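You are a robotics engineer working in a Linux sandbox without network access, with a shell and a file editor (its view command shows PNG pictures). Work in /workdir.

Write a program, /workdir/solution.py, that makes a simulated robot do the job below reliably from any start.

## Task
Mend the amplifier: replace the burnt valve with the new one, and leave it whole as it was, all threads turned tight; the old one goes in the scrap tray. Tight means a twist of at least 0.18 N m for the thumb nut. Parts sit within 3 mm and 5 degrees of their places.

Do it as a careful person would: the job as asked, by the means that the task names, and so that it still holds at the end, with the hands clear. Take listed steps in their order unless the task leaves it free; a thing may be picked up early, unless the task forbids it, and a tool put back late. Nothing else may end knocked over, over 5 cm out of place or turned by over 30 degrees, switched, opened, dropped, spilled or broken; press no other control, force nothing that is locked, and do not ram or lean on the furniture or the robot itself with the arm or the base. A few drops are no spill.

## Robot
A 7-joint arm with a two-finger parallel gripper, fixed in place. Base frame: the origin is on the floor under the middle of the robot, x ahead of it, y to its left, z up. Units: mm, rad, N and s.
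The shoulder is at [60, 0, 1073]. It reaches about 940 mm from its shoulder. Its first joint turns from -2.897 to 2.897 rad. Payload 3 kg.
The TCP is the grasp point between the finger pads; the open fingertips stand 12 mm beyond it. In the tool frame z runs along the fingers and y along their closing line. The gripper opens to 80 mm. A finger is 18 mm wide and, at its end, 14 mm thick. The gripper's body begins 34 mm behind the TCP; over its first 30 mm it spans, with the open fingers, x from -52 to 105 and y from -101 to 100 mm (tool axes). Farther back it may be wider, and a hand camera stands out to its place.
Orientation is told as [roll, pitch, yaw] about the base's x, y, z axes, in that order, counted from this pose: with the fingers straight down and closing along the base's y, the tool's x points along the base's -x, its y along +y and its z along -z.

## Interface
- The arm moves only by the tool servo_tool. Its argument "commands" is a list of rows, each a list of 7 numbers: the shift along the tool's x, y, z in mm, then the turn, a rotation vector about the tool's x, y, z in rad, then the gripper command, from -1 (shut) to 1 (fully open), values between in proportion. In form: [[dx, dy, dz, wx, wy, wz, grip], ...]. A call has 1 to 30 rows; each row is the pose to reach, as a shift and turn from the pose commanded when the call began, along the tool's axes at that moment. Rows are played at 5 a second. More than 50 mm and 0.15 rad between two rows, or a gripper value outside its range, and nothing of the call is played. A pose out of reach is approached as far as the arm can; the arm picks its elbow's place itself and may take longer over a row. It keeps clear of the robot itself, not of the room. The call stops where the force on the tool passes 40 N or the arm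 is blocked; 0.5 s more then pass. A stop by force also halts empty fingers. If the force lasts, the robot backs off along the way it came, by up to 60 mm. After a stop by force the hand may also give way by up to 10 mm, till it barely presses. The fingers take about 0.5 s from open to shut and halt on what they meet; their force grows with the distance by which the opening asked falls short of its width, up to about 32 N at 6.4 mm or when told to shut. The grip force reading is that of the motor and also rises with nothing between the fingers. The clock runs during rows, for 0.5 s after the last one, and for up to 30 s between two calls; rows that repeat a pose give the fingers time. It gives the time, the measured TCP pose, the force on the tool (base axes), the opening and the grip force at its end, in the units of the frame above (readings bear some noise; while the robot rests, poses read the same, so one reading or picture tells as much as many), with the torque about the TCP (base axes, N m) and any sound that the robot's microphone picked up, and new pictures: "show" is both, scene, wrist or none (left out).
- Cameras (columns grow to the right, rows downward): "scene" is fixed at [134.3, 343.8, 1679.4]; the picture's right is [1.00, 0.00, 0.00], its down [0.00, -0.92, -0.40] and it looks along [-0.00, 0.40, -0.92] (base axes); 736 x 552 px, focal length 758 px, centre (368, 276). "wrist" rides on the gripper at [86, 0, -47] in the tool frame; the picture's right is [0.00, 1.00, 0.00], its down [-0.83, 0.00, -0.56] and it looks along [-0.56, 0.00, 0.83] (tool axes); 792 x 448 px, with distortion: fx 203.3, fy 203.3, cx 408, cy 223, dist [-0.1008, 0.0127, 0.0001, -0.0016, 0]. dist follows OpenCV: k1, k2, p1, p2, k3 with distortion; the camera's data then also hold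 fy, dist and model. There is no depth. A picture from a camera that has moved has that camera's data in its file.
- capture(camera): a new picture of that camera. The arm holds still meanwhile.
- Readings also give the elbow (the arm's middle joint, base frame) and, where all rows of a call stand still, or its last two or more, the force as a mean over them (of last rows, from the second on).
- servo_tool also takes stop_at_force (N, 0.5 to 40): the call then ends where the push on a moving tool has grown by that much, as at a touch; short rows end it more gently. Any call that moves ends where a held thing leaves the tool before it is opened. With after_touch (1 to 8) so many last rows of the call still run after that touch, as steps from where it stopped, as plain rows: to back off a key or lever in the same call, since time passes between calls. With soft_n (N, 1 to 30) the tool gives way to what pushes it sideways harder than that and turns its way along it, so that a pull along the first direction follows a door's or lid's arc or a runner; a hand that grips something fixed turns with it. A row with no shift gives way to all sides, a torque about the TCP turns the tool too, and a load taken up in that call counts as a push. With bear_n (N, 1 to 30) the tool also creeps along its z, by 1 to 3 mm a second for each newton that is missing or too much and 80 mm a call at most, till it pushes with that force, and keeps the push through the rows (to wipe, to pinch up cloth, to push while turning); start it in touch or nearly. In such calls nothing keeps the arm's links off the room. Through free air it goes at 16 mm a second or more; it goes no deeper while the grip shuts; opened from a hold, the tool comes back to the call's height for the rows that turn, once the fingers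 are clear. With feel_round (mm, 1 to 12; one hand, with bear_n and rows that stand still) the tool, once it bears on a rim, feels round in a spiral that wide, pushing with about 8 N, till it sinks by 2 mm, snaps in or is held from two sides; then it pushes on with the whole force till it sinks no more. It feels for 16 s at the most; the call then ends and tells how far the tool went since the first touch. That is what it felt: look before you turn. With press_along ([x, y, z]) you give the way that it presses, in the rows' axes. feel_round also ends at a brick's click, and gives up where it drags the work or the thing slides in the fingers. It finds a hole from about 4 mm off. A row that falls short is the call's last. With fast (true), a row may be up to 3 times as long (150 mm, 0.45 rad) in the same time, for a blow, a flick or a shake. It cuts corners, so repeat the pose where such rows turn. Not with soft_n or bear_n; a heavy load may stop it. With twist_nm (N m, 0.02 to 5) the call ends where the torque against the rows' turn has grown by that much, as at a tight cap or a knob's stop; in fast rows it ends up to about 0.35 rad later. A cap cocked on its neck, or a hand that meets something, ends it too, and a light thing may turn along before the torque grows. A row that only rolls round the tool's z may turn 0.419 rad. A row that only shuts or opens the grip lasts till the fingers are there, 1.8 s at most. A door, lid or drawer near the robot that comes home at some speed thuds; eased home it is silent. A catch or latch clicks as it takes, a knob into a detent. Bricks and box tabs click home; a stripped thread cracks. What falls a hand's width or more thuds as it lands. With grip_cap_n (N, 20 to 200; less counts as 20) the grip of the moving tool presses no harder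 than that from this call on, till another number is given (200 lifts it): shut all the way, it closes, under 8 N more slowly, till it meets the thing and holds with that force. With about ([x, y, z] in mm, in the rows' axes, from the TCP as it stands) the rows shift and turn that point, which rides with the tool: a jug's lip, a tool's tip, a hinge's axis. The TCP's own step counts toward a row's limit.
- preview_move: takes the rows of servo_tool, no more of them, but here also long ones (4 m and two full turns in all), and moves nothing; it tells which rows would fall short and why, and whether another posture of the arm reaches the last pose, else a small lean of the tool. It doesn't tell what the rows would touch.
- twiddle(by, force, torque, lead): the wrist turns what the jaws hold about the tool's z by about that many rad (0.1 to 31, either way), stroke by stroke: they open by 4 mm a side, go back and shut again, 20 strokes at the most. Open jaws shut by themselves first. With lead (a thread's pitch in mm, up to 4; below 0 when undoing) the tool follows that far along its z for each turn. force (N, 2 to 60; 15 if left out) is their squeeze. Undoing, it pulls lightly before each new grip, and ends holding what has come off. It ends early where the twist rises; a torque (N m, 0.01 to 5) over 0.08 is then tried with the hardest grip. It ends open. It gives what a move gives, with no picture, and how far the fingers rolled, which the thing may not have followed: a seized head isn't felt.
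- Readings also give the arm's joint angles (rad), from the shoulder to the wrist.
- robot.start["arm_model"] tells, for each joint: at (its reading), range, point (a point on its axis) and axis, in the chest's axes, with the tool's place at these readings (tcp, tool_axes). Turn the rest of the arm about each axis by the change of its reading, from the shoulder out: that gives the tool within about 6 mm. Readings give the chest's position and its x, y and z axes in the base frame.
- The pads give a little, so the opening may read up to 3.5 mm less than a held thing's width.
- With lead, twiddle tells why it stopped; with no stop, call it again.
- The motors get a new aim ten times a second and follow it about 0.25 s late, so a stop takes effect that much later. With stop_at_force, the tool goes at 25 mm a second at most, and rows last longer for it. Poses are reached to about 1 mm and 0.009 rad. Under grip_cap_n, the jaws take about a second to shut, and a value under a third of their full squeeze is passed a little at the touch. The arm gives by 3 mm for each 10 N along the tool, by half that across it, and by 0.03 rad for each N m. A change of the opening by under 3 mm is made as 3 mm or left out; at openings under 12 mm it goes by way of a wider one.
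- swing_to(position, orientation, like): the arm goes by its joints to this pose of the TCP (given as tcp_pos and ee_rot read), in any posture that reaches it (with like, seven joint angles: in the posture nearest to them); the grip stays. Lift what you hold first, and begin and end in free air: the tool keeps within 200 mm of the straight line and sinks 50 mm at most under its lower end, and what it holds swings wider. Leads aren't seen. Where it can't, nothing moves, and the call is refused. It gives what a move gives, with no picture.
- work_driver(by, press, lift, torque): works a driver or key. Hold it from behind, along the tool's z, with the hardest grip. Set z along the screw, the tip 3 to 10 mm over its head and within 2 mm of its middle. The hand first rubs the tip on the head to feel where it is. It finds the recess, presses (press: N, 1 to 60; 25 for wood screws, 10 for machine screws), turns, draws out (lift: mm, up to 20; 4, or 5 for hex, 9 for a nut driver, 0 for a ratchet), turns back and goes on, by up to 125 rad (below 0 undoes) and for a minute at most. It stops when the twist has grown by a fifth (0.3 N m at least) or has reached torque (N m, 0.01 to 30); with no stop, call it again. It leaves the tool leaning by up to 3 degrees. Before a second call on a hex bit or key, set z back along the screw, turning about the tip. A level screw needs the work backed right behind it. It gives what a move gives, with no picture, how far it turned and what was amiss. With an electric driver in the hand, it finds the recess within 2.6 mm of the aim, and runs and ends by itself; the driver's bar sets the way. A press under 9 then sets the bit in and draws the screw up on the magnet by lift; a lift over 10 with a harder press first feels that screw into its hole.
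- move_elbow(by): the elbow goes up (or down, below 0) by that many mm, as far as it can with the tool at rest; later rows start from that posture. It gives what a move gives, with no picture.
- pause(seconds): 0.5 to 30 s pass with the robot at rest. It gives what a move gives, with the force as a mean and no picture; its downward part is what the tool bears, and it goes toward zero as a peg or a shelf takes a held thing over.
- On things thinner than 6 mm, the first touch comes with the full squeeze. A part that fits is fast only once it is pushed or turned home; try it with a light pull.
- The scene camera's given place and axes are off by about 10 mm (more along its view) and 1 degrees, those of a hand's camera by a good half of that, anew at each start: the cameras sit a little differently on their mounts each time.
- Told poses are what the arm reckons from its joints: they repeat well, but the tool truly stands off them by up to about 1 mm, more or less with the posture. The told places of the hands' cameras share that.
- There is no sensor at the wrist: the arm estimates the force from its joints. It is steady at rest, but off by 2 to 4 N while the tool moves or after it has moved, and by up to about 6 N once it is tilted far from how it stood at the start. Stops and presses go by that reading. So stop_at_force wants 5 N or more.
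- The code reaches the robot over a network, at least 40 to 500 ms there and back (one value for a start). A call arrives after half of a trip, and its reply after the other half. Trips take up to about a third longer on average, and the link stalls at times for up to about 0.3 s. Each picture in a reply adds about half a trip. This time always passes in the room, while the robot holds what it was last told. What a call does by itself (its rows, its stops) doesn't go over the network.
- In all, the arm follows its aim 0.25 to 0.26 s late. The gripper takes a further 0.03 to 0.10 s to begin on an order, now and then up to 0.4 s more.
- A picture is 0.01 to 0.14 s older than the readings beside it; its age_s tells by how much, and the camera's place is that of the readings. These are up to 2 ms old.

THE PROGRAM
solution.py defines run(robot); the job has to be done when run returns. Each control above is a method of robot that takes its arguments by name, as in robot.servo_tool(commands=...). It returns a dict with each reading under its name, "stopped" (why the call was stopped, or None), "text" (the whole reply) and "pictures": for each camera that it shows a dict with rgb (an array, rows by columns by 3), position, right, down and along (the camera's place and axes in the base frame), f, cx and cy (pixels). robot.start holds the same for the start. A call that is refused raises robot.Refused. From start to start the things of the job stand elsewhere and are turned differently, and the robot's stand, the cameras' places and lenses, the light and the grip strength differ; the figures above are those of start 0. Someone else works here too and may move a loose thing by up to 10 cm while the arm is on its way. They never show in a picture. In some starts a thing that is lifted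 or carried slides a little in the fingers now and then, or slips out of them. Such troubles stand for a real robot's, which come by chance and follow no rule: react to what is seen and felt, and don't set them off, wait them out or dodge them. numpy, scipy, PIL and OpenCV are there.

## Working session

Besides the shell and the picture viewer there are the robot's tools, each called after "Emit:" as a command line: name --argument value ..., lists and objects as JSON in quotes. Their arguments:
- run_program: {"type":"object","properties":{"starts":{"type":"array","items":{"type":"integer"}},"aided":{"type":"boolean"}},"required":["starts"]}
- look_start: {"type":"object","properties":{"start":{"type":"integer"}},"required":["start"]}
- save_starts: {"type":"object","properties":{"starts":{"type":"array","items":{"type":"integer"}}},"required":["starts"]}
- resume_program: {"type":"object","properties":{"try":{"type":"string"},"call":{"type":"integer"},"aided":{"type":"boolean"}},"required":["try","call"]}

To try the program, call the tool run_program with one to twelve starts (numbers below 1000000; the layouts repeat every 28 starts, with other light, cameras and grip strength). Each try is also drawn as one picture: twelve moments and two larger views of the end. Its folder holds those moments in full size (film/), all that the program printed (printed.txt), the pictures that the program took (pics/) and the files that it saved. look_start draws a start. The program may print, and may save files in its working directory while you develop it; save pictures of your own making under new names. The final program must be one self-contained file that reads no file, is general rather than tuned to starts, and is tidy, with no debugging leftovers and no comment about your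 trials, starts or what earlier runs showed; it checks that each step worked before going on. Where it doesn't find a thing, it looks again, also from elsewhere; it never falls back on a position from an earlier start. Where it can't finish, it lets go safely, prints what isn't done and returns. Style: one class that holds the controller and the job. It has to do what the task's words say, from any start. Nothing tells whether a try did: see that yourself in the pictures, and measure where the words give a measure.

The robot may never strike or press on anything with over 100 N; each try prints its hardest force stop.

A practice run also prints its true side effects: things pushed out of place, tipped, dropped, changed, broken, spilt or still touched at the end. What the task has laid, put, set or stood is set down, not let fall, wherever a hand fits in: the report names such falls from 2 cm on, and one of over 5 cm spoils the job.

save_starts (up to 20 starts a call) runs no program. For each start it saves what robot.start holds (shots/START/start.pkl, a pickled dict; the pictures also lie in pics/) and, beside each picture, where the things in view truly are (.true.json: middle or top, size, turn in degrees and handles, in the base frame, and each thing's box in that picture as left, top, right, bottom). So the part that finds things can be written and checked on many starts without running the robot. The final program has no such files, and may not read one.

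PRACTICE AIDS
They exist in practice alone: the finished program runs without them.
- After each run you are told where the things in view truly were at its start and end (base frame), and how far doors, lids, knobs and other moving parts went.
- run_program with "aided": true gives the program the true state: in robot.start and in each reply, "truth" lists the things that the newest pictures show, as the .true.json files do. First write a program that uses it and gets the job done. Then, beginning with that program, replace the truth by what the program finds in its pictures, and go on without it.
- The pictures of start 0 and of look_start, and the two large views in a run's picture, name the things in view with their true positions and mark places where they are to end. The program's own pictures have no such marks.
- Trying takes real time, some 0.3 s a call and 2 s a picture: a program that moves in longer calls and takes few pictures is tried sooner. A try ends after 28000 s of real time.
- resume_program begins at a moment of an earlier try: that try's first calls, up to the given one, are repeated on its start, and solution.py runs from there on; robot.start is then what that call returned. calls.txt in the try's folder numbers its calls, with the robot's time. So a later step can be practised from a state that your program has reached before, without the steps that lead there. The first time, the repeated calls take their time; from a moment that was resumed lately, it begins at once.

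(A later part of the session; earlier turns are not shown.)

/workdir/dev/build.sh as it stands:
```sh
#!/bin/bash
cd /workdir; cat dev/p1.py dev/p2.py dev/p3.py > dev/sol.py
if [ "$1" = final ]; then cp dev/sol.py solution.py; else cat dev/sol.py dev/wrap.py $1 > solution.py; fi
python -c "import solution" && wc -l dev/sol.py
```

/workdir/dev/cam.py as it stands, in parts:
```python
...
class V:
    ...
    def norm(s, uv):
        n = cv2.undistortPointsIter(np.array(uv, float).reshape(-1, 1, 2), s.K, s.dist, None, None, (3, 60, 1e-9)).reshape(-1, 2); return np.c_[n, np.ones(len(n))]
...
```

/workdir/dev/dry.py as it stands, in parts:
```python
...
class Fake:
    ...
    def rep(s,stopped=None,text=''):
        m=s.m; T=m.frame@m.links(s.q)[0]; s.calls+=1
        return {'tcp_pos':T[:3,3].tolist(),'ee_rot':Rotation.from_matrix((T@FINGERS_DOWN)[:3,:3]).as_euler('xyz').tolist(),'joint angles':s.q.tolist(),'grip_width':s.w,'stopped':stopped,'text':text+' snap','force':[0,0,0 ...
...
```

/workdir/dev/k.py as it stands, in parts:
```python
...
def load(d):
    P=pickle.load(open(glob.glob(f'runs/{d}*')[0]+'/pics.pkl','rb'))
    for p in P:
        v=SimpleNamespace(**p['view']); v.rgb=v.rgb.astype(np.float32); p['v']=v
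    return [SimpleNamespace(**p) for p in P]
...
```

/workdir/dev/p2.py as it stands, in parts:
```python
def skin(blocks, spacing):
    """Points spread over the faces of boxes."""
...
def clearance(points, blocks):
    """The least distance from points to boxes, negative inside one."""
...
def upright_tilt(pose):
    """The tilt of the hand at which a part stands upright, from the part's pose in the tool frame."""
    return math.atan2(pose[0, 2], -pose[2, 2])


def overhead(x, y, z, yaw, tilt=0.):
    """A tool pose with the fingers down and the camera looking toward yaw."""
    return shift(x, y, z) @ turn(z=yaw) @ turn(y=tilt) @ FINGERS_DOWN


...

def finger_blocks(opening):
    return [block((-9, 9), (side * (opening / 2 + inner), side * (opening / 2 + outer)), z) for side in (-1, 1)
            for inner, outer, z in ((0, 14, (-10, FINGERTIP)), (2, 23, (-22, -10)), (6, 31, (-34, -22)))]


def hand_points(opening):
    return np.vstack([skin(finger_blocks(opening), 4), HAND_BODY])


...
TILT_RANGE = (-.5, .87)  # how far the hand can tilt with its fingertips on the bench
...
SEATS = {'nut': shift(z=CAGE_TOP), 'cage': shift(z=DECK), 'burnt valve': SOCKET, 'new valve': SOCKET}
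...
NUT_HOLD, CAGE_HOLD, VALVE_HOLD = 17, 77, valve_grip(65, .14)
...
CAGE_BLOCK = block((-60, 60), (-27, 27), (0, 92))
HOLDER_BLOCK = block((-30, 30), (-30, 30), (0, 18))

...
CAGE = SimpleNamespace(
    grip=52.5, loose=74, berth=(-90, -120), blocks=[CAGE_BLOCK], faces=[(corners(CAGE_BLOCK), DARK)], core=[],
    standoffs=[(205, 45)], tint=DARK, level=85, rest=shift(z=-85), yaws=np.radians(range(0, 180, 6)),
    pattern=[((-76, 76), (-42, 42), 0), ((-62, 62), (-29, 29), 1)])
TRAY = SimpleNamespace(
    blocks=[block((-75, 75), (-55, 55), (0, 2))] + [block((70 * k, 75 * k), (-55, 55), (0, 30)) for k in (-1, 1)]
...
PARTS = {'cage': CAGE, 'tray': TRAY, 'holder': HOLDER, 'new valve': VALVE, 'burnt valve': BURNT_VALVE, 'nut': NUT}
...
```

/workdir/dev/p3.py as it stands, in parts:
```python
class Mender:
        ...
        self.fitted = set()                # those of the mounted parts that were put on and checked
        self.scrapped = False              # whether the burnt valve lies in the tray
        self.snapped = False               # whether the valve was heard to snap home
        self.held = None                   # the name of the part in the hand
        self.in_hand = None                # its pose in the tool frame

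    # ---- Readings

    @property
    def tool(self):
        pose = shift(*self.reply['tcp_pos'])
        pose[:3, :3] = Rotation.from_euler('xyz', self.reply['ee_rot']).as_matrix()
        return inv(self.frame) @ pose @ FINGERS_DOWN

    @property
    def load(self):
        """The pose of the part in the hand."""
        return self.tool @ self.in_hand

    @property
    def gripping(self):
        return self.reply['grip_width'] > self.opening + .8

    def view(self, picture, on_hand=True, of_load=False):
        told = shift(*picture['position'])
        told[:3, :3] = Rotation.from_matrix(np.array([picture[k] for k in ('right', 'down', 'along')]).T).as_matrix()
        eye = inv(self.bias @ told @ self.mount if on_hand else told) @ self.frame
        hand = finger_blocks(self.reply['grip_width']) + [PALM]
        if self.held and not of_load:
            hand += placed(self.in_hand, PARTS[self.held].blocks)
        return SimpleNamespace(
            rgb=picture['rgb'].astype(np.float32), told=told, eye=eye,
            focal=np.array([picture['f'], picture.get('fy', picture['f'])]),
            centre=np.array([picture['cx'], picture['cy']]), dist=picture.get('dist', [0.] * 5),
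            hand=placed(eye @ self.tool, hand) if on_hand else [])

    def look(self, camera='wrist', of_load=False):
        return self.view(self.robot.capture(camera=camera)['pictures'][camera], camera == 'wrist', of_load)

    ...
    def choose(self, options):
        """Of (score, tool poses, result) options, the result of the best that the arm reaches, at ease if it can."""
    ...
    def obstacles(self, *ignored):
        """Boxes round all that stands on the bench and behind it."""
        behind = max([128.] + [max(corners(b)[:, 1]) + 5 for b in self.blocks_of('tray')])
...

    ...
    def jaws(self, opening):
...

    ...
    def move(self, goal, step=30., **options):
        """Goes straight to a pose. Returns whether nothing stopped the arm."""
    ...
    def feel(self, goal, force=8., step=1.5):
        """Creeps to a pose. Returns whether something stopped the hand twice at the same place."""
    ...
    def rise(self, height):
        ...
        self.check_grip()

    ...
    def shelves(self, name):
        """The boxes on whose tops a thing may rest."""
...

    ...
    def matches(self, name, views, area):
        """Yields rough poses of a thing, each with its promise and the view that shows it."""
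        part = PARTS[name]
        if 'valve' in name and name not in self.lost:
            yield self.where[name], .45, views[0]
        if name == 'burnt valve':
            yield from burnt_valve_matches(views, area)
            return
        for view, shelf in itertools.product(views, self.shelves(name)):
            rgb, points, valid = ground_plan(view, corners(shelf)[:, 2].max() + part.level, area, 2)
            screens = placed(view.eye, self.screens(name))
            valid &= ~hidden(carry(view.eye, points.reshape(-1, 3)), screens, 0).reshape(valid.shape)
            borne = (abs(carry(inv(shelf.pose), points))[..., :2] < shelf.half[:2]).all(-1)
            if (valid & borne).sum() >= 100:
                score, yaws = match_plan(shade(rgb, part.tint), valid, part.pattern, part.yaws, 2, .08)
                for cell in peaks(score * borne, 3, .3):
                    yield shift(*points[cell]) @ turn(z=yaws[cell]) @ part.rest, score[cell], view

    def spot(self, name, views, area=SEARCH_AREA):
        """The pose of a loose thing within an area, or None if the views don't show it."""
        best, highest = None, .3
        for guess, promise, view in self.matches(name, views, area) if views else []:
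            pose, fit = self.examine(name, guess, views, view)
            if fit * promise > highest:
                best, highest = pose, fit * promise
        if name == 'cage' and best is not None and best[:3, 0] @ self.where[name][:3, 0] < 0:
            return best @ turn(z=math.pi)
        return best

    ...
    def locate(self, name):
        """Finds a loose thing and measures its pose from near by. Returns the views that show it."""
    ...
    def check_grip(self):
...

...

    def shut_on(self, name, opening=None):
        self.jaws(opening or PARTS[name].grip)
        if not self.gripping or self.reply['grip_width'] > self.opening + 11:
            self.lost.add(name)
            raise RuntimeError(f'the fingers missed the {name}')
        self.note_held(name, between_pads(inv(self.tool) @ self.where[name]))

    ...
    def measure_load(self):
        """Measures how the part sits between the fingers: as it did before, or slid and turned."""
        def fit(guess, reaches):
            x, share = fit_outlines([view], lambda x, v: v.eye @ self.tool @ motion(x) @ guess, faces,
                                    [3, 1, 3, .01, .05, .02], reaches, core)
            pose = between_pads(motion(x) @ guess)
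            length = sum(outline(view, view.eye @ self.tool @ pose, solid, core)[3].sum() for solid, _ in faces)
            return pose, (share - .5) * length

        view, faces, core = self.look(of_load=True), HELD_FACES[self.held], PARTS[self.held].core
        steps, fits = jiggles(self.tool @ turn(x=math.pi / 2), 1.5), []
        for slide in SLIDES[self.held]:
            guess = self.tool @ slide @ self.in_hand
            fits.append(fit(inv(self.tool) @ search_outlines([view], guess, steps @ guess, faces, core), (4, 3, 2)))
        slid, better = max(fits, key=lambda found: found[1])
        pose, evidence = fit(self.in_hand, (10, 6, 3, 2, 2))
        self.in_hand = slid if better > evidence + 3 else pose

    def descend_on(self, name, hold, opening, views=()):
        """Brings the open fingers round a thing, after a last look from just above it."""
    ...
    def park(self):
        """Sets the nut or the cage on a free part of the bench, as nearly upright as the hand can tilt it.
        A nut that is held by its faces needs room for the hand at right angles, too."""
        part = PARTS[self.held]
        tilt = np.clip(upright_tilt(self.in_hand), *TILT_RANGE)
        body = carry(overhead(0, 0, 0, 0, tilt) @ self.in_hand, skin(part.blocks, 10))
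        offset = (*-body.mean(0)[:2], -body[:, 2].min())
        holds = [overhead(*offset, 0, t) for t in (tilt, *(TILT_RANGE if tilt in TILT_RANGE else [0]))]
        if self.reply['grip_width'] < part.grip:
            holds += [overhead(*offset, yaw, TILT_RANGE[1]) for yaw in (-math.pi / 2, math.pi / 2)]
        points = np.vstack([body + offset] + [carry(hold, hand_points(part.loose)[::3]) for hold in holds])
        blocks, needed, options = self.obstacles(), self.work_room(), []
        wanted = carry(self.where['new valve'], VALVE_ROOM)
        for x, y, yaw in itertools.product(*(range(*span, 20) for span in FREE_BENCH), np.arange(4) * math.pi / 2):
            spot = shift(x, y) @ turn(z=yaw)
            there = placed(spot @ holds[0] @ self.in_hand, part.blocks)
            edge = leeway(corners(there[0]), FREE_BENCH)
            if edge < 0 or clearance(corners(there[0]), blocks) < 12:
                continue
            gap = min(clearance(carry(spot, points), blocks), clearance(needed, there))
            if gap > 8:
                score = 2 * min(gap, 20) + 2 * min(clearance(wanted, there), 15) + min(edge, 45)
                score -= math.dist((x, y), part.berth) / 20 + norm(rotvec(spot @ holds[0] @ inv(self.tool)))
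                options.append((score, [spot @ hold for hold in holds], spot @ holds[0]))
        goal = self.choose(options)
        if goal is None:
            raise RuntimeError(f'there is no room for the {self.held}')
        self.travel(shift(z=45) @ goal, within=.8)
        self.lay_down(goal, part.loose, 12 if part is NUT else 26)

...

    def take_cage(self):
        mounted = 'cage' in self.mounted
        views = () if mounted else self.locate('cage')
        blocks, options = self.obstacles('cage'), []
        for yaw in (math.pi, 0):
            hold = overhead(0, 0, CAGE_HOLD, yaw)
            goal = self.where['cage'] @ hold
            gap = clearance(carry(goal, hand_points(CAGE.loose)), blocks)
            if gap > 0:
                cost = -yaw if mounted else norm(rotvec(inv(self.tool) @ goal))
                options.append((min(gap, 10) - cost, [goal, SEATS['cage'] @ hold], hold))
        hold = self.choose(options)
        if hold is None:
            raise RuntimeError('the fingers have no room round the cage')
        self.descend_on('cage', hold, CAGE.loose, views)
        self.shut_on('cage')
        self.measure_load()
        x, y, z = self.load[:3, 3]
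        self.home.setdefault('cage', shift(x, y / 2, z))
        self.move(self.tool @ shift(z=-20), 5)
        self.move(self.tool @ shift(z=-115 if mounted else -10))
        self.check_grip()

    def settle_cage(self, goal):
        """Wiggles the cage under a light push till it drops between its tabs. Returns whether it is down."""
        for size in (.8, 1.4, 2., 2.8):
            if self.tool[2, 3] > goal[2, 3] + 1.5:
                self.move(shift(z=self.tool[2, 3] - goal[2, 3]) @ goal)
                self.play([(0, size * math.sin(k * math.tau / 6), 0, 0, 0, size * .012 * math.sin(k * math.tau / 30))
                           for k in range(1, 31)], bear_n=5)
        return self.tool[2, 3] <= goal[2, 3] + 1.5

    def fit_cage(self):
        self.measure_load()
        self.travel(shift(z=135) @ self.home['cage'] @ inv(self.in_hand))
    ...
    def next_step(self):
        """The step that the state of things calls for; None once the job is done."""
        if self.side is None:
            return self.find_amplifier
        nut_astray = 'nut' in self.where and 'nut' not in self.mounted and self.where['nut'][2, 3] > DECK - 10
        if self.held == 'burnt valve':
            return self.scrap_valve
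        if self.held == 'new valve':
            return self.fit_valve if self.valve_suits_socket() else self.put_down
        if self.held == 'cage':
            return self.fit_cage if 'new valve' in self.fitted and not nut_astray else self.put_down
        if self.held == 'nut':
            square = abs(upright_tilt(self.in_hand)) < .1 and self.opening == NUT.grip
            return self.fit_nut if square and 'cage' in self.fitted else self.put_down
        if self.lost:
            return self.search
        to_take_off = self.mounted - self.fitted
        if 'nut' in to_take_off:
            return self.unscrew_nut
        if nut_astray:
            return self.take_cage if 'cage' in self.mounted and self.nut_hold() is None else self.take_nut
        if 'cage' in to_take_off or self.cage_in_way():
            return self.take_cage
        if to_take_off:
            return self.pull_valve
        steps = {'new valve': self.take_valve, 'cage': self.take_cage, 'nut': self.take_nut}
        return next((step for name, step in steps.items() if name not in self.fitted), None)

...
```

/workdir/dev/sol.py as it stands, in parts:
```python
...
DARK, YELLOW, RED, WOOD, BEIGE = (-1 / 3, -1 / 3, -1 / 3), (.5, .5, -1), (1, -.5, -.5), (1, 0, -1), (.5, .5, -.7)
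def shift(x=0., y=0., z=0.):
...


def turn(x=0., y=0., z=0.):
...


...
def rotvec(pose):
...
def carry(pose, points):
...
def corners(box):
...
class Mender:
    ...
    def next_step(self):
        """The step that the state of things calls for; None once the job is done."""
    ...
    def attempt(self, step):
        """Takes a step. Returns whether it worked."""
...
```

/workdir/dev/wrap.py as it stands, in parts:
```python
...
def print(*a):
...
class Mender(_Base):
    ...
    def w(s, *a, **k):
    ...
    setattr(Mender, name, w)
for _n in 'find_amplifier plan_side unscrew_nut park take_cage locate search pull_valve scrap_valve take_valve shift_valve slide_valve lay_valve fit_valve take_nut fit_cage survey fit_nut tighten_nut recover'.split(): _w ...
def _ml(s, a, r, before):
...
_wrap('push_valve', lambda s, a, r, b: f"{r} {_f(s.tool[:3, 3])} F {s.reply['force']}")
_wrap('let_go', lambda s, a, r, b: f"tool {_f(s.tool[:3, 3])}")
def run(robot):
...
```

```bash
cd /workdir; python - <<'E'
import cv2,numpy as np
d='runs/079_start113/pics/'
a=cv2.imread(d+'249_scene.png'); b=cv2.imread(d+'236_wrist.png'); c=cv2.imread(d+'230_wrist.png')
g=lambda x:(255*(x/255)**.6).astype(np.uint8)
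out=np.zeros((900,1530,3),np.uint8); out[:552,:736]=g(a); out[:448,738:]=g(b); out[452:,738:]=g(c)
cv2.imwrite('v/top.png',out)
E
grep -n "width\|opening" runs/078_start108/calls.txt | head -3; head -c 1200 runs/078_start108/calls.txt; grep -n "cage" runs/078_start109/printed.txt | head -20
```

```text
1 0.2 s capture
2 3.3 s capture
3 8.2 s swing_to
4 8.4 s capture
5 14.1 s swing_to
6 14.3 s capture
7 16.7 s swing_to
8 18.4 s swing_to
9 18.6 s capture
10 23.2 s swing_to
11 23.4 s capture
12 26.2 s swing_to
13 26.4 s capture
14 31.0 s swing_to
15 31.2 s capture
16 35.3 s swing_to
17 38.8 s swing_to
18 39.0 s capture
19 43.2 s swing_to
20 46.8 s swing_to
21 47.0 s capture
22 49.7 s swing_to
23 49.9 s capture
24 64.2 s servo_tool
25 67.0 s swing_to
26 67.2 s capture
27 68.3 s servo_tool
28 69.2 s servo_tool
29 70.1 s servo_tool
30 71.0 s servo_tool
31 74.0 s servo_tool
32 76.8 s servo_tool
33 78.8 s servo_tool
34 79.8 s servo_tool
35 80.7 s servo_tool
36 81.6 s servo_tool
37 130.3 s twiddle
38 131.4 s servo_tool
39 133.6 s servo_tool
40 182.7 s twiddle
41 183.8 s servo_tool
42 185.9 s servo_tool
43 235.0 s twiddle
44 236.1 s servo_tool
45 238.2 s servo_tool
46 260.7 s twiddle
47 262.1 s servo_tool
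48 268.2 s servo_tool
49 272.2 s swing_to
50 276.2 s swing_to
51 278.1 s servo_tool
52 280.6 s servo_tool
53 283.9 s servo_tool
54 285.2 s servo_tool
55 286.6 s servo_tool
56 287.7 s servo_tool
57 289.4 s servo_tool
58 292.1 s servo_tool
59 295.3 s swing_to
60 296.5 s servo_tool
61 296.7 27:66 t342 > take_cage []
28:   71 confirm cage share 0.86 
30:   80 measure_load cage share 0.91 moved [0.1,0.0,-0.3] [0.0,-0.3,0.0] w 53.8 
37:   95 spot cage [-86.1,-134.4,-0.2] 
55:   125 spot cage [-87.2,-134.4,-0.0] 
69:   144 spot cage [-89.5,-134.9,0.0] 
83:183 t631 > take_cage []
84:183 t631 > locate ['cage']
85:   190 spot cage [-86.0,-134.4,-0.5] 
86:Trouble: the cage is no longer where it was.
89:   200 spot cage [-52.8,-91.6,0.1] 
93:200 t660 > take_cage []
94:200 t660 > locate ['cage']
95:   204 spot cage [-53.0,-91.5,-0.3] 
96:Trouble: the fingers have no room round the cage.
99:   210 spot cage [-53.1,-91.5,0.1] 
103:210 t699 > take_cage []
104:210 t699 > locate ['cage']
105:   214 spot cage [-53.1,-91.4,-0.2] 
106:Trouble: the fingers have no room round the cage.
```

View /workdir/v/top.png

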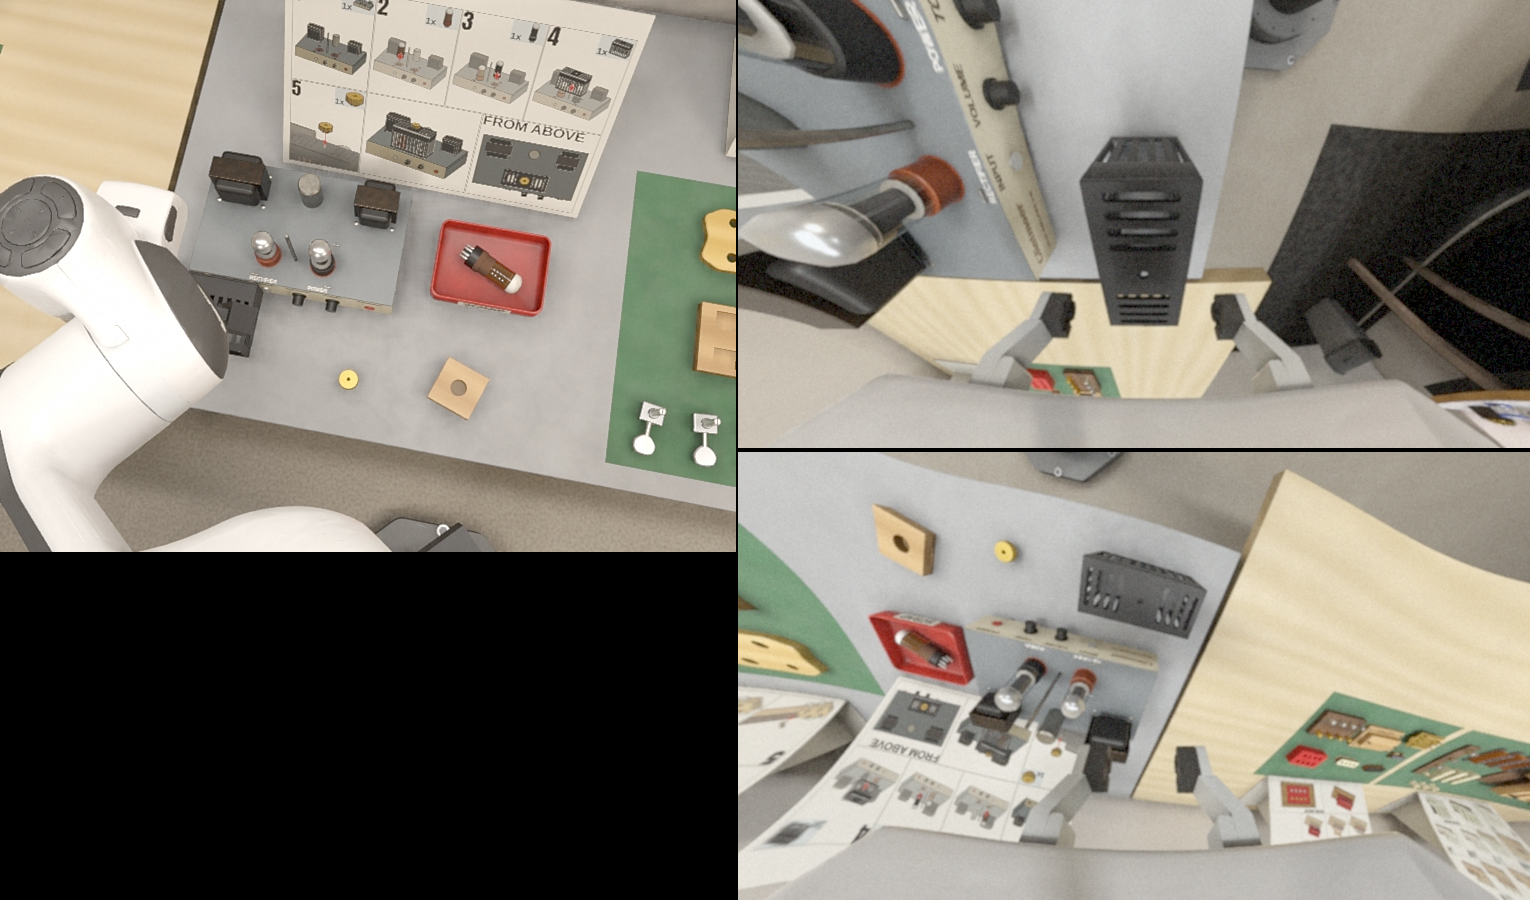

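```bash
cd /workdir; grep -h "held thing left" runs/0[4-7]*/printed.txt | awk '{print $NF}' | sort -n | tr '\n' ' '; echo; python - <<'E'
import pickle,numpy as np,sys
sys.path.insert(0,'dev')
P=pickle.load(open('runs/078_start109/pics.pkl','rb'))
for p in P:
    if 'cage' in p['where'] and p['call'] in range(180,215): w=p['where']['cage']; print(p['call'],w[:3,3].round(),np.degrees(np.arctan2(w[1,0],w[0,0])).round())
E
cat dev/inject.py; cat dev/snap.py; cat dev/k.py | head -40; cat dev/dryall.sh; ls dev
```

```text
0.0 False True 19.0 19.0 20.1 20.3 20.4 20.7 20.9 21.0 21.0 21.2 48.8 49.6 49.8 49.9 50.0 50.0 50.6 51.2 
188 [ -90. -135.    0.] 1.0
190 [ -90. -135.    0.] 1.0
194 [ -86. -134.   -0.] 0.0
198 [ -86. -134.   -0.] 0.0
200 [ -86. -134.   -0.] 0.0
202 [-53. -92.   0.] 0.0
204 [-53. -92.   0.] 0.0
208 [-53. -91.  -0.] 0.0
210 [-53. -91.  -0.] 0.0
212 [-53. -91.   0.] 0.0
214 [-53. -91.   0.] 0.0


# ======== practice-only: drop parts on purpose to exercise the recovery ========
_plain = _Rob.__getattr__
def _inject(s, name):
    call = _plain(s, name)
    def f(**kw):
        m = _ST.m
        key = m and m.held and (m.held, 'new valve' in m.fitted)
        if _ST.busy or name not in ('servo_tool', 'swing_to') or key not in _ST.plan or kw.get('stop_at_force') or kw.get('bear_n'): return call(**kw)
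        if name == 'servo_tool':
            way = np.array(kw['commands'][-1]); goal = m.tool @ motion(way[:6])
        else:
            goal = shift(*kw['position']); goal[:3, :3] = Rotation.from_euler('xyz', kw['orientation']).as_matrix(); goal = inv(m.frame) @ goal @ FINGERS_DOWN
        d = norm((goal - m.tool)[:3, 3])
        if d < _ST.plan[key]:
            _ST.plan[key] -= d; return call(**kw)
        _ST.busy = True
        way = inv(m.tool) @ goal; m.move(m.tool @ motion(np.r_[way[:3, 3], rotvec(way)] * _ST.plan.pop(key) / d))
        print('   DROP', m.held, 'load at', _f(m.load[:3, 3]), 'axis', _f(m.load[:3, 2])); _ST.notes.append(f'DROP {m.held} {_f(m.load[:3, 3], 0)}')
        keep = m.opening; m.jaws(m.reply['grip_width'] + 6); m.jaws(keep)
        _ST.busy = False
        return dict(m.reply, stopped='dropped')
    return f
_Rob.__getattr__ = _inject
_run = run
_ST.m = None; _ST.busy = False
_init = Mender.__init__
def _new(s, robot):
    _init(s, robot); _ST.m = s
    rng = np.random.default_rng(int(robot.start['pictures']['wrist']['rgb'].sum()))
    keys = [('nut', False), ('cage', False), ('burnt valve', False), ('new valve', False), ('cage', True), ('nut', True)]
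    _ST.plan = {keys[k]: rng.uniform(10, 400) for k in KEYS(rng)}
    print('PLAN', _ST.plan)
Mender.__init__ = _new
KEYS = lambda rng: [rng.choice([0, 5]), 2, 3]
from k import *
def snap(run,call):
    S=pickle.load(open(glob.glob(f'runs/{run}*')[0]+'/snaps.pkl','rb')); st=pickle.loads(S[max(c for c in S if c<=call)])
    m=Mender.__new__(Mender); vars(m).update(st); return m
import sys,pickle,glob,time; sys.path.insert(0,'dev')
from sol import *
def load(d):
    P=pickle.load(open(glob.glob(f'runs/{d}*')[0]+'/pics.pkl','rb'))
    for p in P:
        v=SimpleNamespace(**p['view']); v.rgb=v.rgb.astype(np.float32); p['v']=v
    return [SimpleNamespace(**p) for p in P]
def recal(P):
    "re-express early views with the final calibration"
    M,A=P[-1].mount,P[-1].frame
    for p in P:
        if p.v.hand: p.v.eye=inv(p.v.told@M)@A
        p.tool=inv(A)@p.frame@p.tool
def draw(view,pose,faces,sc=3,blockers=(),pad=25,gam=.7,size=None):
    ps=[]
    for s,t in faces:
        P,px,n,f=outline(view,pose,s,blockers); ps.append(px[f])
    a=np.vstack(ps+[project(view,pose[None,:3,3]).clip(5,440)]); x0,y0=np.maximum(a.min(0)-pad,0).astype(int); x1,y1=(a.max(0)+pad).astype(int)
    im=(255*(view.rgb[y0:y1,x0:x1,::-1]/255)**gam).astype(np.uint8)
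    if size: sc=size/max(im.shape[:2])
    im=cv2.resize(im,None,fx=sc,fy=sc,interpolation=cv2.INTER_CUBIC)
    for p in a: cv2.circle(im,tuple(np.round((p-[x0,y0]+.5)*sc-.5).astype(int).tolist()),1,(0,255,0),-1)
    return im
def sheet(ims,cols,f='v/a.png'):
    h=max(i.shape[0] for i in ims); w=max(i.shape[1] for i in ims); m=np.zeros((-(-len(ims)//cols)*h,cols*w,3),np.uint8)
    for k,im in enumerate(ims): m[k//cols*h:k//cols*h+im.shape[0],k%cols*w:k%cols*w+im.shape[1]]=im
    cv2.imwrite(f,m)
np.set_printoptions(precision=2,suppress=True,linewidth=160)
export OMP_NUM_THREADS=1 OPENBLAS_NUM_THREADS=1; cd /workdir; (python dev/dry.py $1 $(seq 0 13) > /tmp/d1 2>&1 &  python dev/dry.py $1 $(seq 14 27) > /tmp/d2 2>&1; wait); cat /tmp/d1 /tmp/d2 | cut -c1-220
ba.py
base.py
build.sh
burnt.pkl
c1.py
cam.py
cover.py
d0.npy
drop.sh
drop_t.py
dry.py
dryall.sh
ds.pkl
e1.py
e10.py
e11.py
e2.py
e3.py
e4.py
e5.py
e6.py
e7.py
e8.py
e9.py
geo.py
h.py
held.pkl
held.py
ikstudy.py
inject.py
k.py
meas_test.py
meas_test2.py
meas_test3.py
mont.py
old
p1.py
p2.py
p3.py
plotdry.py
recal_test.py
recal_test2.py
recal_test3.py
resume.py
resume2.py
runs.pkl
snap.py
sol.py
t1.py
t2.py
t3.py
t4.py
t5.py
t6.py
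t7.py
t8.py
t9.py
t_burnt.py
t_burnt0.py
t_held.py
vcand.py
vdata.py
veval.py
veval2.py
vplace.py
vrep.py
vsnap.py
wrap.py
```

```bash
cd /workdir; for d in runs/078_*; do echo -n "$(basename $d | cut -c10-) $(grep -h '^END' $d/printed.txt | sed 's/.*side \(-\?[0-9]*\).*/\1/') "; grep -h "let_go" $d/printed.txt | head -2 | awk '{printf "%s ", $NF}'; echo; done; cat dev/dry.py
```

```text
108 -92 [15.2,-134.8,16.7] [-125.1,-115.3,76.8] 
109 -35 [35.0,-134.8,17.3] [-85.0,-134.5,77.0] 
110 -42 [95.2,-135.0,17.6] [-85.6,-134.3,77.0] 
111 -35 [294.8,-134.5,16.7] [-85.2,-114.6,77.2] 
112 -42 [-104.7,-115.8,77.0] [263.2,37.0,17.5] 
113 -35 [94.9,-135.1,17.4] [-85.2,-135.1,77.0] 
114 -42 [-45.2,-134.5,17.5] [-105.4,-115.4,77.2] 
115 -35 [95.4,-134.7,17.4] [-85.7,-134.7,77.0] 
116 -42 [94.8,-134.9,18.0] [-85.3,-135.0,76.8] 
117 -92 [-44.4,-135.2,19.3] [-124.5,-114.2,77.1] 
118 -42 [95.4,-135.6,17.3] [-84.9,-134.9,76.9] 
119 -92 [95.1,-135.0,16.5] [-125.1,-114.2,76.5] 
"kinematic dry run: perception replaced by truth"
import sys,json,glob,pickle,time,traceback; sys.path.insert(0,'dev')
import sol
from sol import *
class Fake:
    class Refused(Exception): pass
    def __init__(s,start): s.start=start; s.q=np.array(start['joint angles']); s.w=80.; s.worst=(99,''); s.calls=0
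    def rep(s,stopped=None,text=''):
        m=s.m; T=m.frame@m.links(s.q)[0]; s.calls+=1
        return {'tcp_pos':T[:3,3].tolist(),'ee_rot':Rotation.from_matrix((T@FINGERS_DOWN)[:3,:3]).as_euler('xyz').tolist(),'joint angles':s.q.tolist(),'grip_width':s.w,'stopped':stopped,'text':text+' snap','force':[0,0,0],'moment':[0,0,.3*(s.w<30)],'time':0,'fingers rolled':40}
    def ik(s,goal,q):
        m=s.m
        for _ in range(12):
            tool,axes,points=m.links(q); miss=np.r_[(goal-tool)[:3,3]/300,rotvec(goal@inv(tool))]
            if norm(miss)<2e-4: break
            J=np.vstack([np.cross(axes,tool[:3,3]-points).T/300,axes.T]); q=np.clip(q+J.T@inv(J@J.T+1e-4*np.eye(6))@miss,*m.limits.T)
        return q,norm(miss)
    def check(s):
        m=s.m
        if m.frame[2,3]==0: return
        T=m.links(s.q)[0]; obs=m.obstacles(getattr(m,'target',None))
        g=min(clearance(carry(T,hand_points(s.w)[::2]),obs),clearance(m.arm_points(s.q),obs))
        if g<s.worst[0]: s.worst=(round(float(g),1),[f.name for f in traceback.extract_stack() if f.filename.endswith('sol.py')][1:4])
    def servo_tool(s,commands,**o):
        T=s.m.links(s.q)[0]
        for r in commands:
            s.q,e=s.ik(T@motion(r),s.q)
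            if e>.01: print('    short',round(e,3),np.round(s.q,2),[f.name for f in traceback.extract_stack() if f.filename.endswith('sol.py')][1:]); break
        op=(r[6]+1)*40; t=s.m.held or getattr(s.m,'target',None); W={'cage':53.5,'nut':24.5}.get(t,27.); s.w=W if t and op<W else op; s.check()
        return s.rep()
    def swing_to(s,position,orientation,like):
        T=shift(*position); T[:3,:3]=Rotation.from_euler('xyz',orientation).as_matrix()
        s.q,e=s.ik(inv(s.m.frame)@T@FINGERS_DOWN,np.array(like)); s.check(); return s.rep()
    def twiddle(s,by,**o):
        if by<0: s.w=25; return s.rep('come off')
        s.w=39; return s.rep('twist')
class Dry(Mender):
    def look(s,*a,**k): s.nlook=getattr(s,'nlook',0)+1; return SimpleNamespace(eye=np.eye(4))
    def refine(s,name,pose,*a,**k): return pose,1.
    def spot(s,name,views,*a,**k): return s.where.get(name) if views else None
    def measure_load(s,*a,**k): return 1.
    def feel_height(s): pass
    def descend_on(s,name,*a): s.target=name; super().descend_on(name,*a)
    def pull_valve(s): s.target='burnt valve'; super().pull_valve()
    def feel(s,goal,*a,**k):
        who=traceback.extract_stack()[-2].name
        up={'lay_down':12*(k.get('step') is None),'peck':4}.get(who,0)
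        s.move(shift(z=up)@goal); return up>0
    def find_amplifier(s):
        s.frame=s.A; s.where={'burnt valve':SOCKET,'cage':shift(z=DECK),'nut':shift(z=CAGE_TOP)}
        s.where.update(s.things); s.lost=set(); s.plan_side()
    def attempt(s,step):
        s.steps=getattr(s,'steps',[])+[step.__name__]; step(); return True
    def let_go(s,o):
        name=s.target=s.held; super().let_go(o)
        s.log=getattr(s,'log',[])+[(name,s.where[name].copy())]
        if name=='nut':
            p=s.where['nut']; x,y,_=middle('nut',p); t=math.acos(np.clip(p[2,2],-1,1)); yaw=math.atan2(p[1,2],p[0,2])
            if s.upset is not None: t,yaw,s.upset=s.upset,np.random.uniform(0,6.28),None
            t,h=min(NUT_RESTS,key=lambda r:abs(r[0]-t)); s.where['nut']=shift(x,y,h)@turn(z=yaw)@turn(y=t)@NUT.rest
sol.brownness=lambda *a:2
sol.fit_outlines=lambda views,f,faces,spread,*a,**k:(np.zeros(len(spread)),1.)
def layout(k,rng):
    st=pickle.load(open(f'shots/{k}/start.pkl','rb')); T={t['name']:t for f in glob.glob(f'shots/{k}/pics/*.true.json') for t in json.load(open(f))['things']}
    c=T['valve cage']; A=shift(*c['centre'][:2],740)@turn(z=np.radians(c['yaw'])); rel=lambda t,key='centre':inv(A)@shift(*t[key][:2],740)@turn(z=np.radians(t['yaw']))
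    th={}
    if 'scrap' in T: th['tray']=rel(T['scrap'],'top')
    else: th['tray']=shift(255,47)
    if 'valve holder' in T: th['holder']=rel(T['valve holder'])
    p=rel(T['new valve'])[:3,3] if 'new valve' in T else np.array([90,-100,0])
    obs=AMPLIFIER+[b for n in th for b in placed(th[n],PARTS[n].blocks)]
    for i in range(200):
        v=shift(*p[:2]+rng.normal(size=2)*i/10,VALVE.level)@turn(z=rng.uniform(0,6.28))@VALVE.rest
        if clearance(carry(v,skin(VALVE.blocks,5)),obs)>2: break
    th['new valve']=v
    return st,A,th
if __name__=='__main__':
    for k in map(int,sys.argv[2:]):
        st,A,th=layout(k,np.random.default_rng(k+100*int(sys.argv[1]))); r=Fake(st); m=Dry(r); r.m=m; m.A,m.things=A,th; m.upset=[None,math.pi,.65,math.pi/2][int(sys.argv[1])%4]; m.reply=r.rep(); t=time.process_time()
        try: m.mend(); res='ok'
        except Exception as e: res=f'FAIL {e!r} '+str([f.name for f in traceback.extract_tb(e.__traceback__)][1:])
        pickle.dump((th,getattr(m,'log',[]),m.side),open(f'/tmp/dry_{k}.pkl','wb'))
        print(k,res,'calls',r.calls,'looks',getattr(m,'nlook',0),'worst',r.worst,'az',m.side and round(math.degrees(rotvec(m.side.seat)[2])-180),'steps',len(m.steps),'cpu',round(time.process_time()-t),flush=True)
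```

```bash
cd /workdir; cp dev/p2.py dev/old/p2_0040.py; cp dev/p3.py dev/old/p3_0040.py; python - <<'E'
def sub(f,a,b):
    s=open(f).read(); assert s.count(a)==1,(s.count(a),a); open(f,'w').write(s.replace(a,b))
p2,p3='dev/p2.py','dev/p3.py'
sub(p2,"grip=52.5, loose=74, berth=(-90, -120)","grip=50, loose=74, berth=(-65, -120)")
sub(p3,"return self.reply['grip_width'] > self.opening + .8","return self.reply['grip_width'] > (self.opening + 1.8 if self.opening else .7)")
sub(p2,'''def finger_blocks(opening):''','''def cage_holds(pose):
    """Holds on the cage as it rests, the plainest first. A fallen cage is held over an upper edge, so that a quarter
    turn of the hand tips it from its side onto its top, from there onto an end, and from there upright.
    On its side it is too wide for the jaws, which then pinch an end wall."""
    up = np.eye(3)[abs(pose[2, :3]).argmax()] * np.sign(pose[2, :3])
    if up[2] > 0:
        return [overhead(x, 0, CAGE_HOLD, yaw) for x in (0, -20, 20, -40, 40) for yaw in (math.pi, 0)]
    holds = []
    for side in (-1, 1):
        ahead = np.array((0, 0, -1) if up[1] else (side, 0, 0) if up[2] else (0, 0, 1))
        edge = CAGE_BLOCK.pose @ shift(*CAGE_BLOCK.half * (up + ahead))
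        edge[:3, :3] = np.c_[ahead, np.cross(up, ahead), up]
        holds.append(edge @ overhead(-12, 59 * side * abs(up[1]), -30, 0, TILT_RANGE[1]))
    return holds


def finger_blocks(opening):''')
sub(p2,'''TRAY = SimpleNamespace(''','''FALLEN_CAGE = SimpleNamespace(
    tint=DARK, level=47, rest=shift(z=-20) @ turn(x=math.pi / 2) @ shift(z=-46), yaws=CAGE.yaws,
    pattern=[((-76, 76), (-61, 61), 0), ((-62, 62), (-48, 48), 1)])
TRAY = SimpleNamespace(''')
sub(p2,'''HOLDER_BLOCK = block''','''CAGE_TWINS = [CAGE_BLOCK.pose @ turn(*axis * math.pi) @ inv(CAGE_BLOCK.pose) for axis in np.eye(4, 3)]
HOLDER_BLOCK = block''')
sub(p3,'''        part = PARTS[name]
        if 'valve' in name and name not in self.lost:
            yield self.where[name], .45, views[0]
''','''        shapes = [PARTS[name]]
        if name == 'cage' and (name in self.lost or self.where[name][2, 2] < .7):
            shapes.append(FALLEN_CAGE)
        if name not in self.lost and ('valve' in name or len(shapes) > 1):
            yield self.where[name], .8 if name == 'cage' else .45, views[0]
''')
sub(p3,"for view, shelf in itertools.product(views, self.shelves(name)):","for view, shelf, part in itertools.product(views, self.shelves(name), shapes):")
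sub(p3,'''        if name == 'cage' and best is not None and best[:3, 0] @ self.where[name][:3, 0] < 0:
            return best @ turn(z=math.pi)
''','''        if name == 'cage' and best is not None:  # it looks alike from all sides, but its rim stays nearest
            rim = corners(CAGE_BLOCK)[::2]
            return min(best @ CAGE_TWINS, key=lambda pose: norm(carry(pose, rim) - carry(self.where[name], rim)))
''')
sub(p3,'''        view, faces, core = self.look(of_load=True)''','''        if self.tipping:
            return
        view, faces, core = self.look(of_load=True)''')
sub(p3,'''    def view(self, picture''','''    @property
    def tipping(self):
        """Whether the hand holds the cage over an edge."""
        return self.held == 'cage' and abs(upright_tilt(self.in_hand)) > .4

    def view(self, picture''')
sub(p3,'''        part = PARTS[self.held]
        tilt = np.clip(upright_tilt(self.in_hand), *TILT_RANGE)
        body = carry(overhead(0, 0, 0, 0, tilt) @ self.in_hand, skin(part.blocks, 10))
        offset = (*-body.mean(0)[:2], -body[:, 2].min())
        holds = [overhead(*offset, 0, t) for t in (tilt, *(TILT_RANGE if tilt in TILT_RANGE else [0]))]
        if self.reply['grip_width'] < part.grip:
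            holds +=''','''        part = PARTS[self.held]
        tilt = TILT_RANGE[1] - math.pi / 2 if self.tipping else np.clip(upright_tilt(self.in_hand), *TILT_RANGE)
        body = carry(overhead(0, 0, 0, 0, tilt) @ self.in_hand, skin(part.blocks, 10))
        offset = (*-body.mean(0)[:2], -body[:, 2].min())
        holds = [overhead(*offset, 0, t) for t in (tilt, *(TILT_RANGE if tilt in TILT_RANGE else [0]))]
        if self.tipping:
            holds[1] = holds[0] @ self.in_hand @ cage_holds(holds[0] @ self.in_hand)[0]
        elif self.reply['grip_width'] < part.grip:
            holds +=''')
sub(p3,'''                score -= math.dist((x, y), part.berth)''','''                score += 30 * abs(spot[1, 0]) * (part is CAGE)
                score -= math.dist((x, y), part.berth)''')
sub(p3,'''        A nut that is held by its faces needs room for the hand at right angles, too."""''','''        A nut that is held by its faces needs room for the hand at right angles, too. The cage best stands
        end-on to the amplifier, where the hand keeps clear of the valves."""''')
s=open(p3).read(); a=s.index("    def take_cage(self):"); b=s.index("    def settle_cage")
open(p3,'w').write(s[:a]+'''    def take_cage(self):
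        mounted = 'cage' in self.mounted
        views = () if mounted else self.locate('cage')
        blocks, options, upright = self.obstacles('cage'), [], self.where['cage'][2, 2] > .7
        for hold in cage_holds(self.where['cage']):
            goal = self.where['cage'] @ hold
            gap = clearance(carry(goal, hand_points(CAGE.loose)), blocks)
            if gap > 0:
                cost = abs(hold[0, 3]) / 3 + (-1.6 * goal[0, 0] if mounted else norm(rotvec(inv(self.tool) @ goal)))
                options.append((min(gap, 10) - cost, [goal] + [SEATS['cage'] @ hold] * int(upright), hold))
        hold = self.choose(options)
        if hold is None:
            raise RuntimeError('the fingers have no room round the cage')
        if not upright:
            return self.tip_cage(hold, views)
        self.descend_on('cage', hold, CAGE.loose, views)
        self.shut_on('cage')
        self.measure_load()
        x, y, z = self.load[:3, 3]
        self.home.setdefault('cage', shift(x, y / 2, z))
        self.move(self.tool @ shift(z=-20), 5)
        self.move(self.tool @ shift(z=-115 if mounted else -10))
        self.check_grip()

    def tip_cage(self, hold, views):
        """Reaches in over an edge of the fallen cage and sets it down on its next face."""
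        self.descend_on('cage', hold @ shift(z=-42), CAGE.loose, views)
        self.feel(self.where['cage'] @ hold, step=3)
        self.shut_on('cage', 0 if abs(hold[0, 1]) > .7 else CAGE.grip)
        self.in_hand = inv(hold)
        self.rise(self.tool[2, 3] + 20)
        self.park()

'''+s[b:])
sub(p3,'''    def shut_on(self, name, opening=None):
        self.jaws(opening or PARTS[name].grip)''','''    def shut_on(self, name, opening=None):
        self.jaws(PARTS[name].grip if opening is None else opening)''')
sub(p3,'''            return self.fit_cage if 'new valve' in self.fitted and not nut_astray else self.put_down''','''            return self.fit_cage if 'new valve' in self.fitted and not (nut_astray or self.tipping) else self.put_down''')
E
dev/build.sh; python - <<'E'
import re
s=open('/workdir/dev/dry.py').read()
s=s.replace("W={'cage':53.5,'nut':24.5}.get(t,27.)","W={'cage':53.5 if op else 2.,'nut':24.5}.get(t,27.)")
s=s.replace("        if name=='nut':\n","        if name=='cage' and s.topple:\n            k,s.topple=s.topple,0; p=s.where['cage']; p=p@shift(*np.random.normal(0,5,2))@turn(z=np.random.normal(0,.15))@shift(y=27*k)@turn(x=-k*math.pi/2)@shift(y=-27*k)\n            while clearance(carry(p,skin(CAGE.blocks,6)),s.obstacles('cage'))<.5: p=p@shift(z=-2)\n            s.where['cage']=p\n        if name=='nut':\n")
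s=s.replace("m.reply=r.rep(); t=","m.topple=int(os.environ.get('TOP',0)); m.reply=r.rep(); t=").replace("import sys,json","import os,sys,json")
s=s.replace("'cpu',round(time.process_time()-t),flush","'cpu',round(time.process_time()-t),[(*p[:2,3].round().astype(int).tolist(),round(abs(p[1,0]))) for n,p in getattr(m,'log',[]) if n=='cage'][:-1],flush")
open('/workdir/dev/dry.py','w').write(s)
E
time bash dev/dryall.sh 0
```

```text
1674 dev/sol.py
0 ok calls 167 looks 19 worst (2.7, ['scrap_valve', 'lay_down', 'move']) az -42 steps 13 cpu 30 [(375, -95, 1)]
1 ok calls 179 looks 22 worst (1.8, ['scrap_valve', 'lay_down', 'let_go']) az -35 steps 14 cpu 39 [(-65, -115, 1)]
2 ok calls 150 looks 16 worst (1.8, ['scrap_valve', 'lay_down', 'let_go']) az -42 steps 12 cpu 25 [(-85, -115, 1)]
3 ok calls 154 looks 16 worst (1.8, ['scrap_valve', 'lay_down', 'let_go']) az -35 steps 12 cpu 24 [(-65, -115, 1)]
4 ok calls 154 looks 16 worst (1.8, ['scrap_valve', 'lay_down', 'let_go']) az -42 steps 12 cpu 24 [(-65, -115, 1)]
5 ok calls 172 looks 19 worst (1.8, ['scrap_valve', 'lay_down', 'let_go']) az -92 steps 13 cpu 37 [(-125, -115, 1)]
6 ok calls 151 looks 16 worst (1.8, ['scrap_valve', 'lay_down', 'let_go']) az -42 steps 12 cpu 24 [(-65, -115, 1)]
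7 ok calls 157 looks 16 worst (2.4, ['fit_valve', 'let_go', 'jaws']) az -92 steps 12 cpu 24 [(375, -95, 1)]
8 ok calls 166 looks 19 worst (2.7, ['scrap_valve', 'lay_down', 'let_go']) az -42 steps 13 cpu 31 [(375, -95, 1)]
9 ok calls 170 looks 19 worst (1.8, ['scrap_valve', 'lay_down', 'let_go']) az -35 steps 13 cpu 35 [(-65, -115, 1)]
10 ok calls 154 looks 16 worst (1.8, ['scrap_valve', 'lay_down', 'let_go']) az -35 steps 12 cpu 21 [(-65, -115, 1)]
11 ok calls 172 looks 19 worst (1.8, ['scrap_valve', 'lay_down', 'let_go']) az -35 steps 13 cpu 31 [(-85, -115, 1)]
12 ok calls 172 looks 19 worst (1.8, ['scrap_valve', 'lay_down', 'let_go']) az -42 steps 13 cpu 28 [(375, -95, 1)]
13 ok calls 167 looks 19 worst (1.8, ['scrap_valve', 'lay_down', 'let_go']) az -92 steps 13 cpu 27 [(-125, -115, 1)]
14 ok calls 156 looks 16 worst (1.8, ['scrap_valve', 'lay_down', 'let_go']) az -35 steps 12 cpu 22 [(-85, -115, 1)]
15 ok calls 173 looks 19 worst (3.0, ['scrap_valve', 'lay_down', 'let_go']) az -35 steps 13 cpu 33 [(375, -95, 1)]
16 ok calls 166 looks 19 worst (1.8, ['scrap_valve', 'lay_down', 'let_go']) az -42 steps 13 cpu 34 [(-85, -115, 1)]
17 FAIL RuntimeError('there is no room for the new valve') ['mend', 'attempt', 'take_valve', 'lay_valve'] calls 61 looks 10 worst (-1.2, ['scrap_valve', 'lay_down', 'move']) az -42 steps 7 cpu 24 []
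18 ok calls 155 looks 16 worst (1.8, ['scrap_valve', 'lay_down', 'let_go']) az -42 steps 12 cpu 27 [(-65, -115, 1)]
19 ok calls 171 looks 19 worst (1.8, ['scrap_valve', 'lay_down', 'let_go']) az -92 steps 14 cpu 30 [(-125, -115, 1)]
20 ok calls 154 looks 16 worst (1.8, ['scrap_valve', 'lay_down', 'let_go']) az -42 steps 12 cpu 24 [(-65, -115, 1)]
21 ok calls 154 looks 16 worst (1.8, ['scrap_valve', 'lay_down', 'let_go']) az -42 steps 12 cpu 25 [(-65, -115, 1)]
22 ok calls 154 looks 16 worst (1.8, ['scrap_valve', 'lay_down', 'let_go']) az -35 steps 12 cpu 23 [(-65, -115, 1)]
23 ok calls 159 looks 16 worst (1.7, ['scrap_valve', 'lay_down', 'move']) az -92 steps 12 cpu 24 [(-125, -115, 1)]
    short 0.029 [ 2.86  0.44 -1.79  2.41  0.34  0.97  1.94] ['fit_valve', 'travel', 'cross_to', 'move', 'play']
24 ok calls 157 looks 16 worst (1.8, ['scrap_valve', 'lay_down', 'let_go']) az -92 steps 12 cpu 26 [(-125, -115, 1)]
25 ok calls 154 looks 16 worst (1.8, ['scrap_valve', 'lay_down', 'let_go']) az -35 steps 12 cpu 24 [(-65, -115, 1)]
26 ok calls 154 looks 16 worst (1.8, ['scrap_valve', 'lay_down', 'let_go']) az -42 steps 12 cpu 20 [(-65, -115, 1)]
27 ok calls 175 looks 19 worst (3.0, ['scrap_valve', 'lay_down', 'let_go']) az -35 steps 13 cpu 31 [(375, -95, 1)]
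real	6m46.127s
user	12m48.871s
sys	0m0.271s
```

```bash
cd /workdir; tail -8 runs/079_start113/calls.txt; cat > /tmp/go.py <<'E'
def go(m):
    m.held=None; m.opening=60.; m.where['cage']=shift(-85,-135)@(turn(z=math.pi) if m.home['cage'][0,0]<0 else shift()); m.lost={'cage'}
    m.attempt(m.recover)
    for _ in range(9):
        step=m.next_step()
        if step==m.take_nut: break
        if not m.attempt(step): m.look('scene'); m.attempt(m.recover)
        print('width', m.reply['grip_width'])
E
sed -i "s/slide_valve lay_valve fit_valve/slide_valve tip_cage lay_valve fit_valve/" dev/wrap.py
sed -i "s/^_wrap('let_go'/_wrap('shut_on', lambda s, a, r, b: f\"w {s.reply['grip_width']} F {s.reply['grasp_force']}\")\n_wrap('let_go'/" dev/wrap.py
python dev/resume2.py /tmp/go.py 079_start113:218
export OMP_NUM_THREADS=1 OPENBLAS_NUM_THREADS=1; mkdir -p /tmp/dd/dev; cp dev/sol.py dev/dry.py /tmp/dd/dev/; ln -sfn /workdir/shots /tmp/dd/shots; cd /tmp/dd; (TOP=1 nohup python dev/dry.py 0 1 2 3 4 6 9 0 5 10 13 > /tmp/t1 2>&1 &) ; (TOP=-1 nohup python dev/dry.py 0 1 2 3 4 6 9 0 5 10 13 > /tmp/t2 2>&1 &)
```

```text
216 609.3 s capture
217 610.9 s servo_tool
218 611.7 s servo_tool
219 611.7 s capture
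220 614.3 s servo_tool
221 615.4 s servo_tool
222 617.8 s servo_tool
223 617.9 s capture
1674 dev/sol.py
079_start113:218 612.0
```

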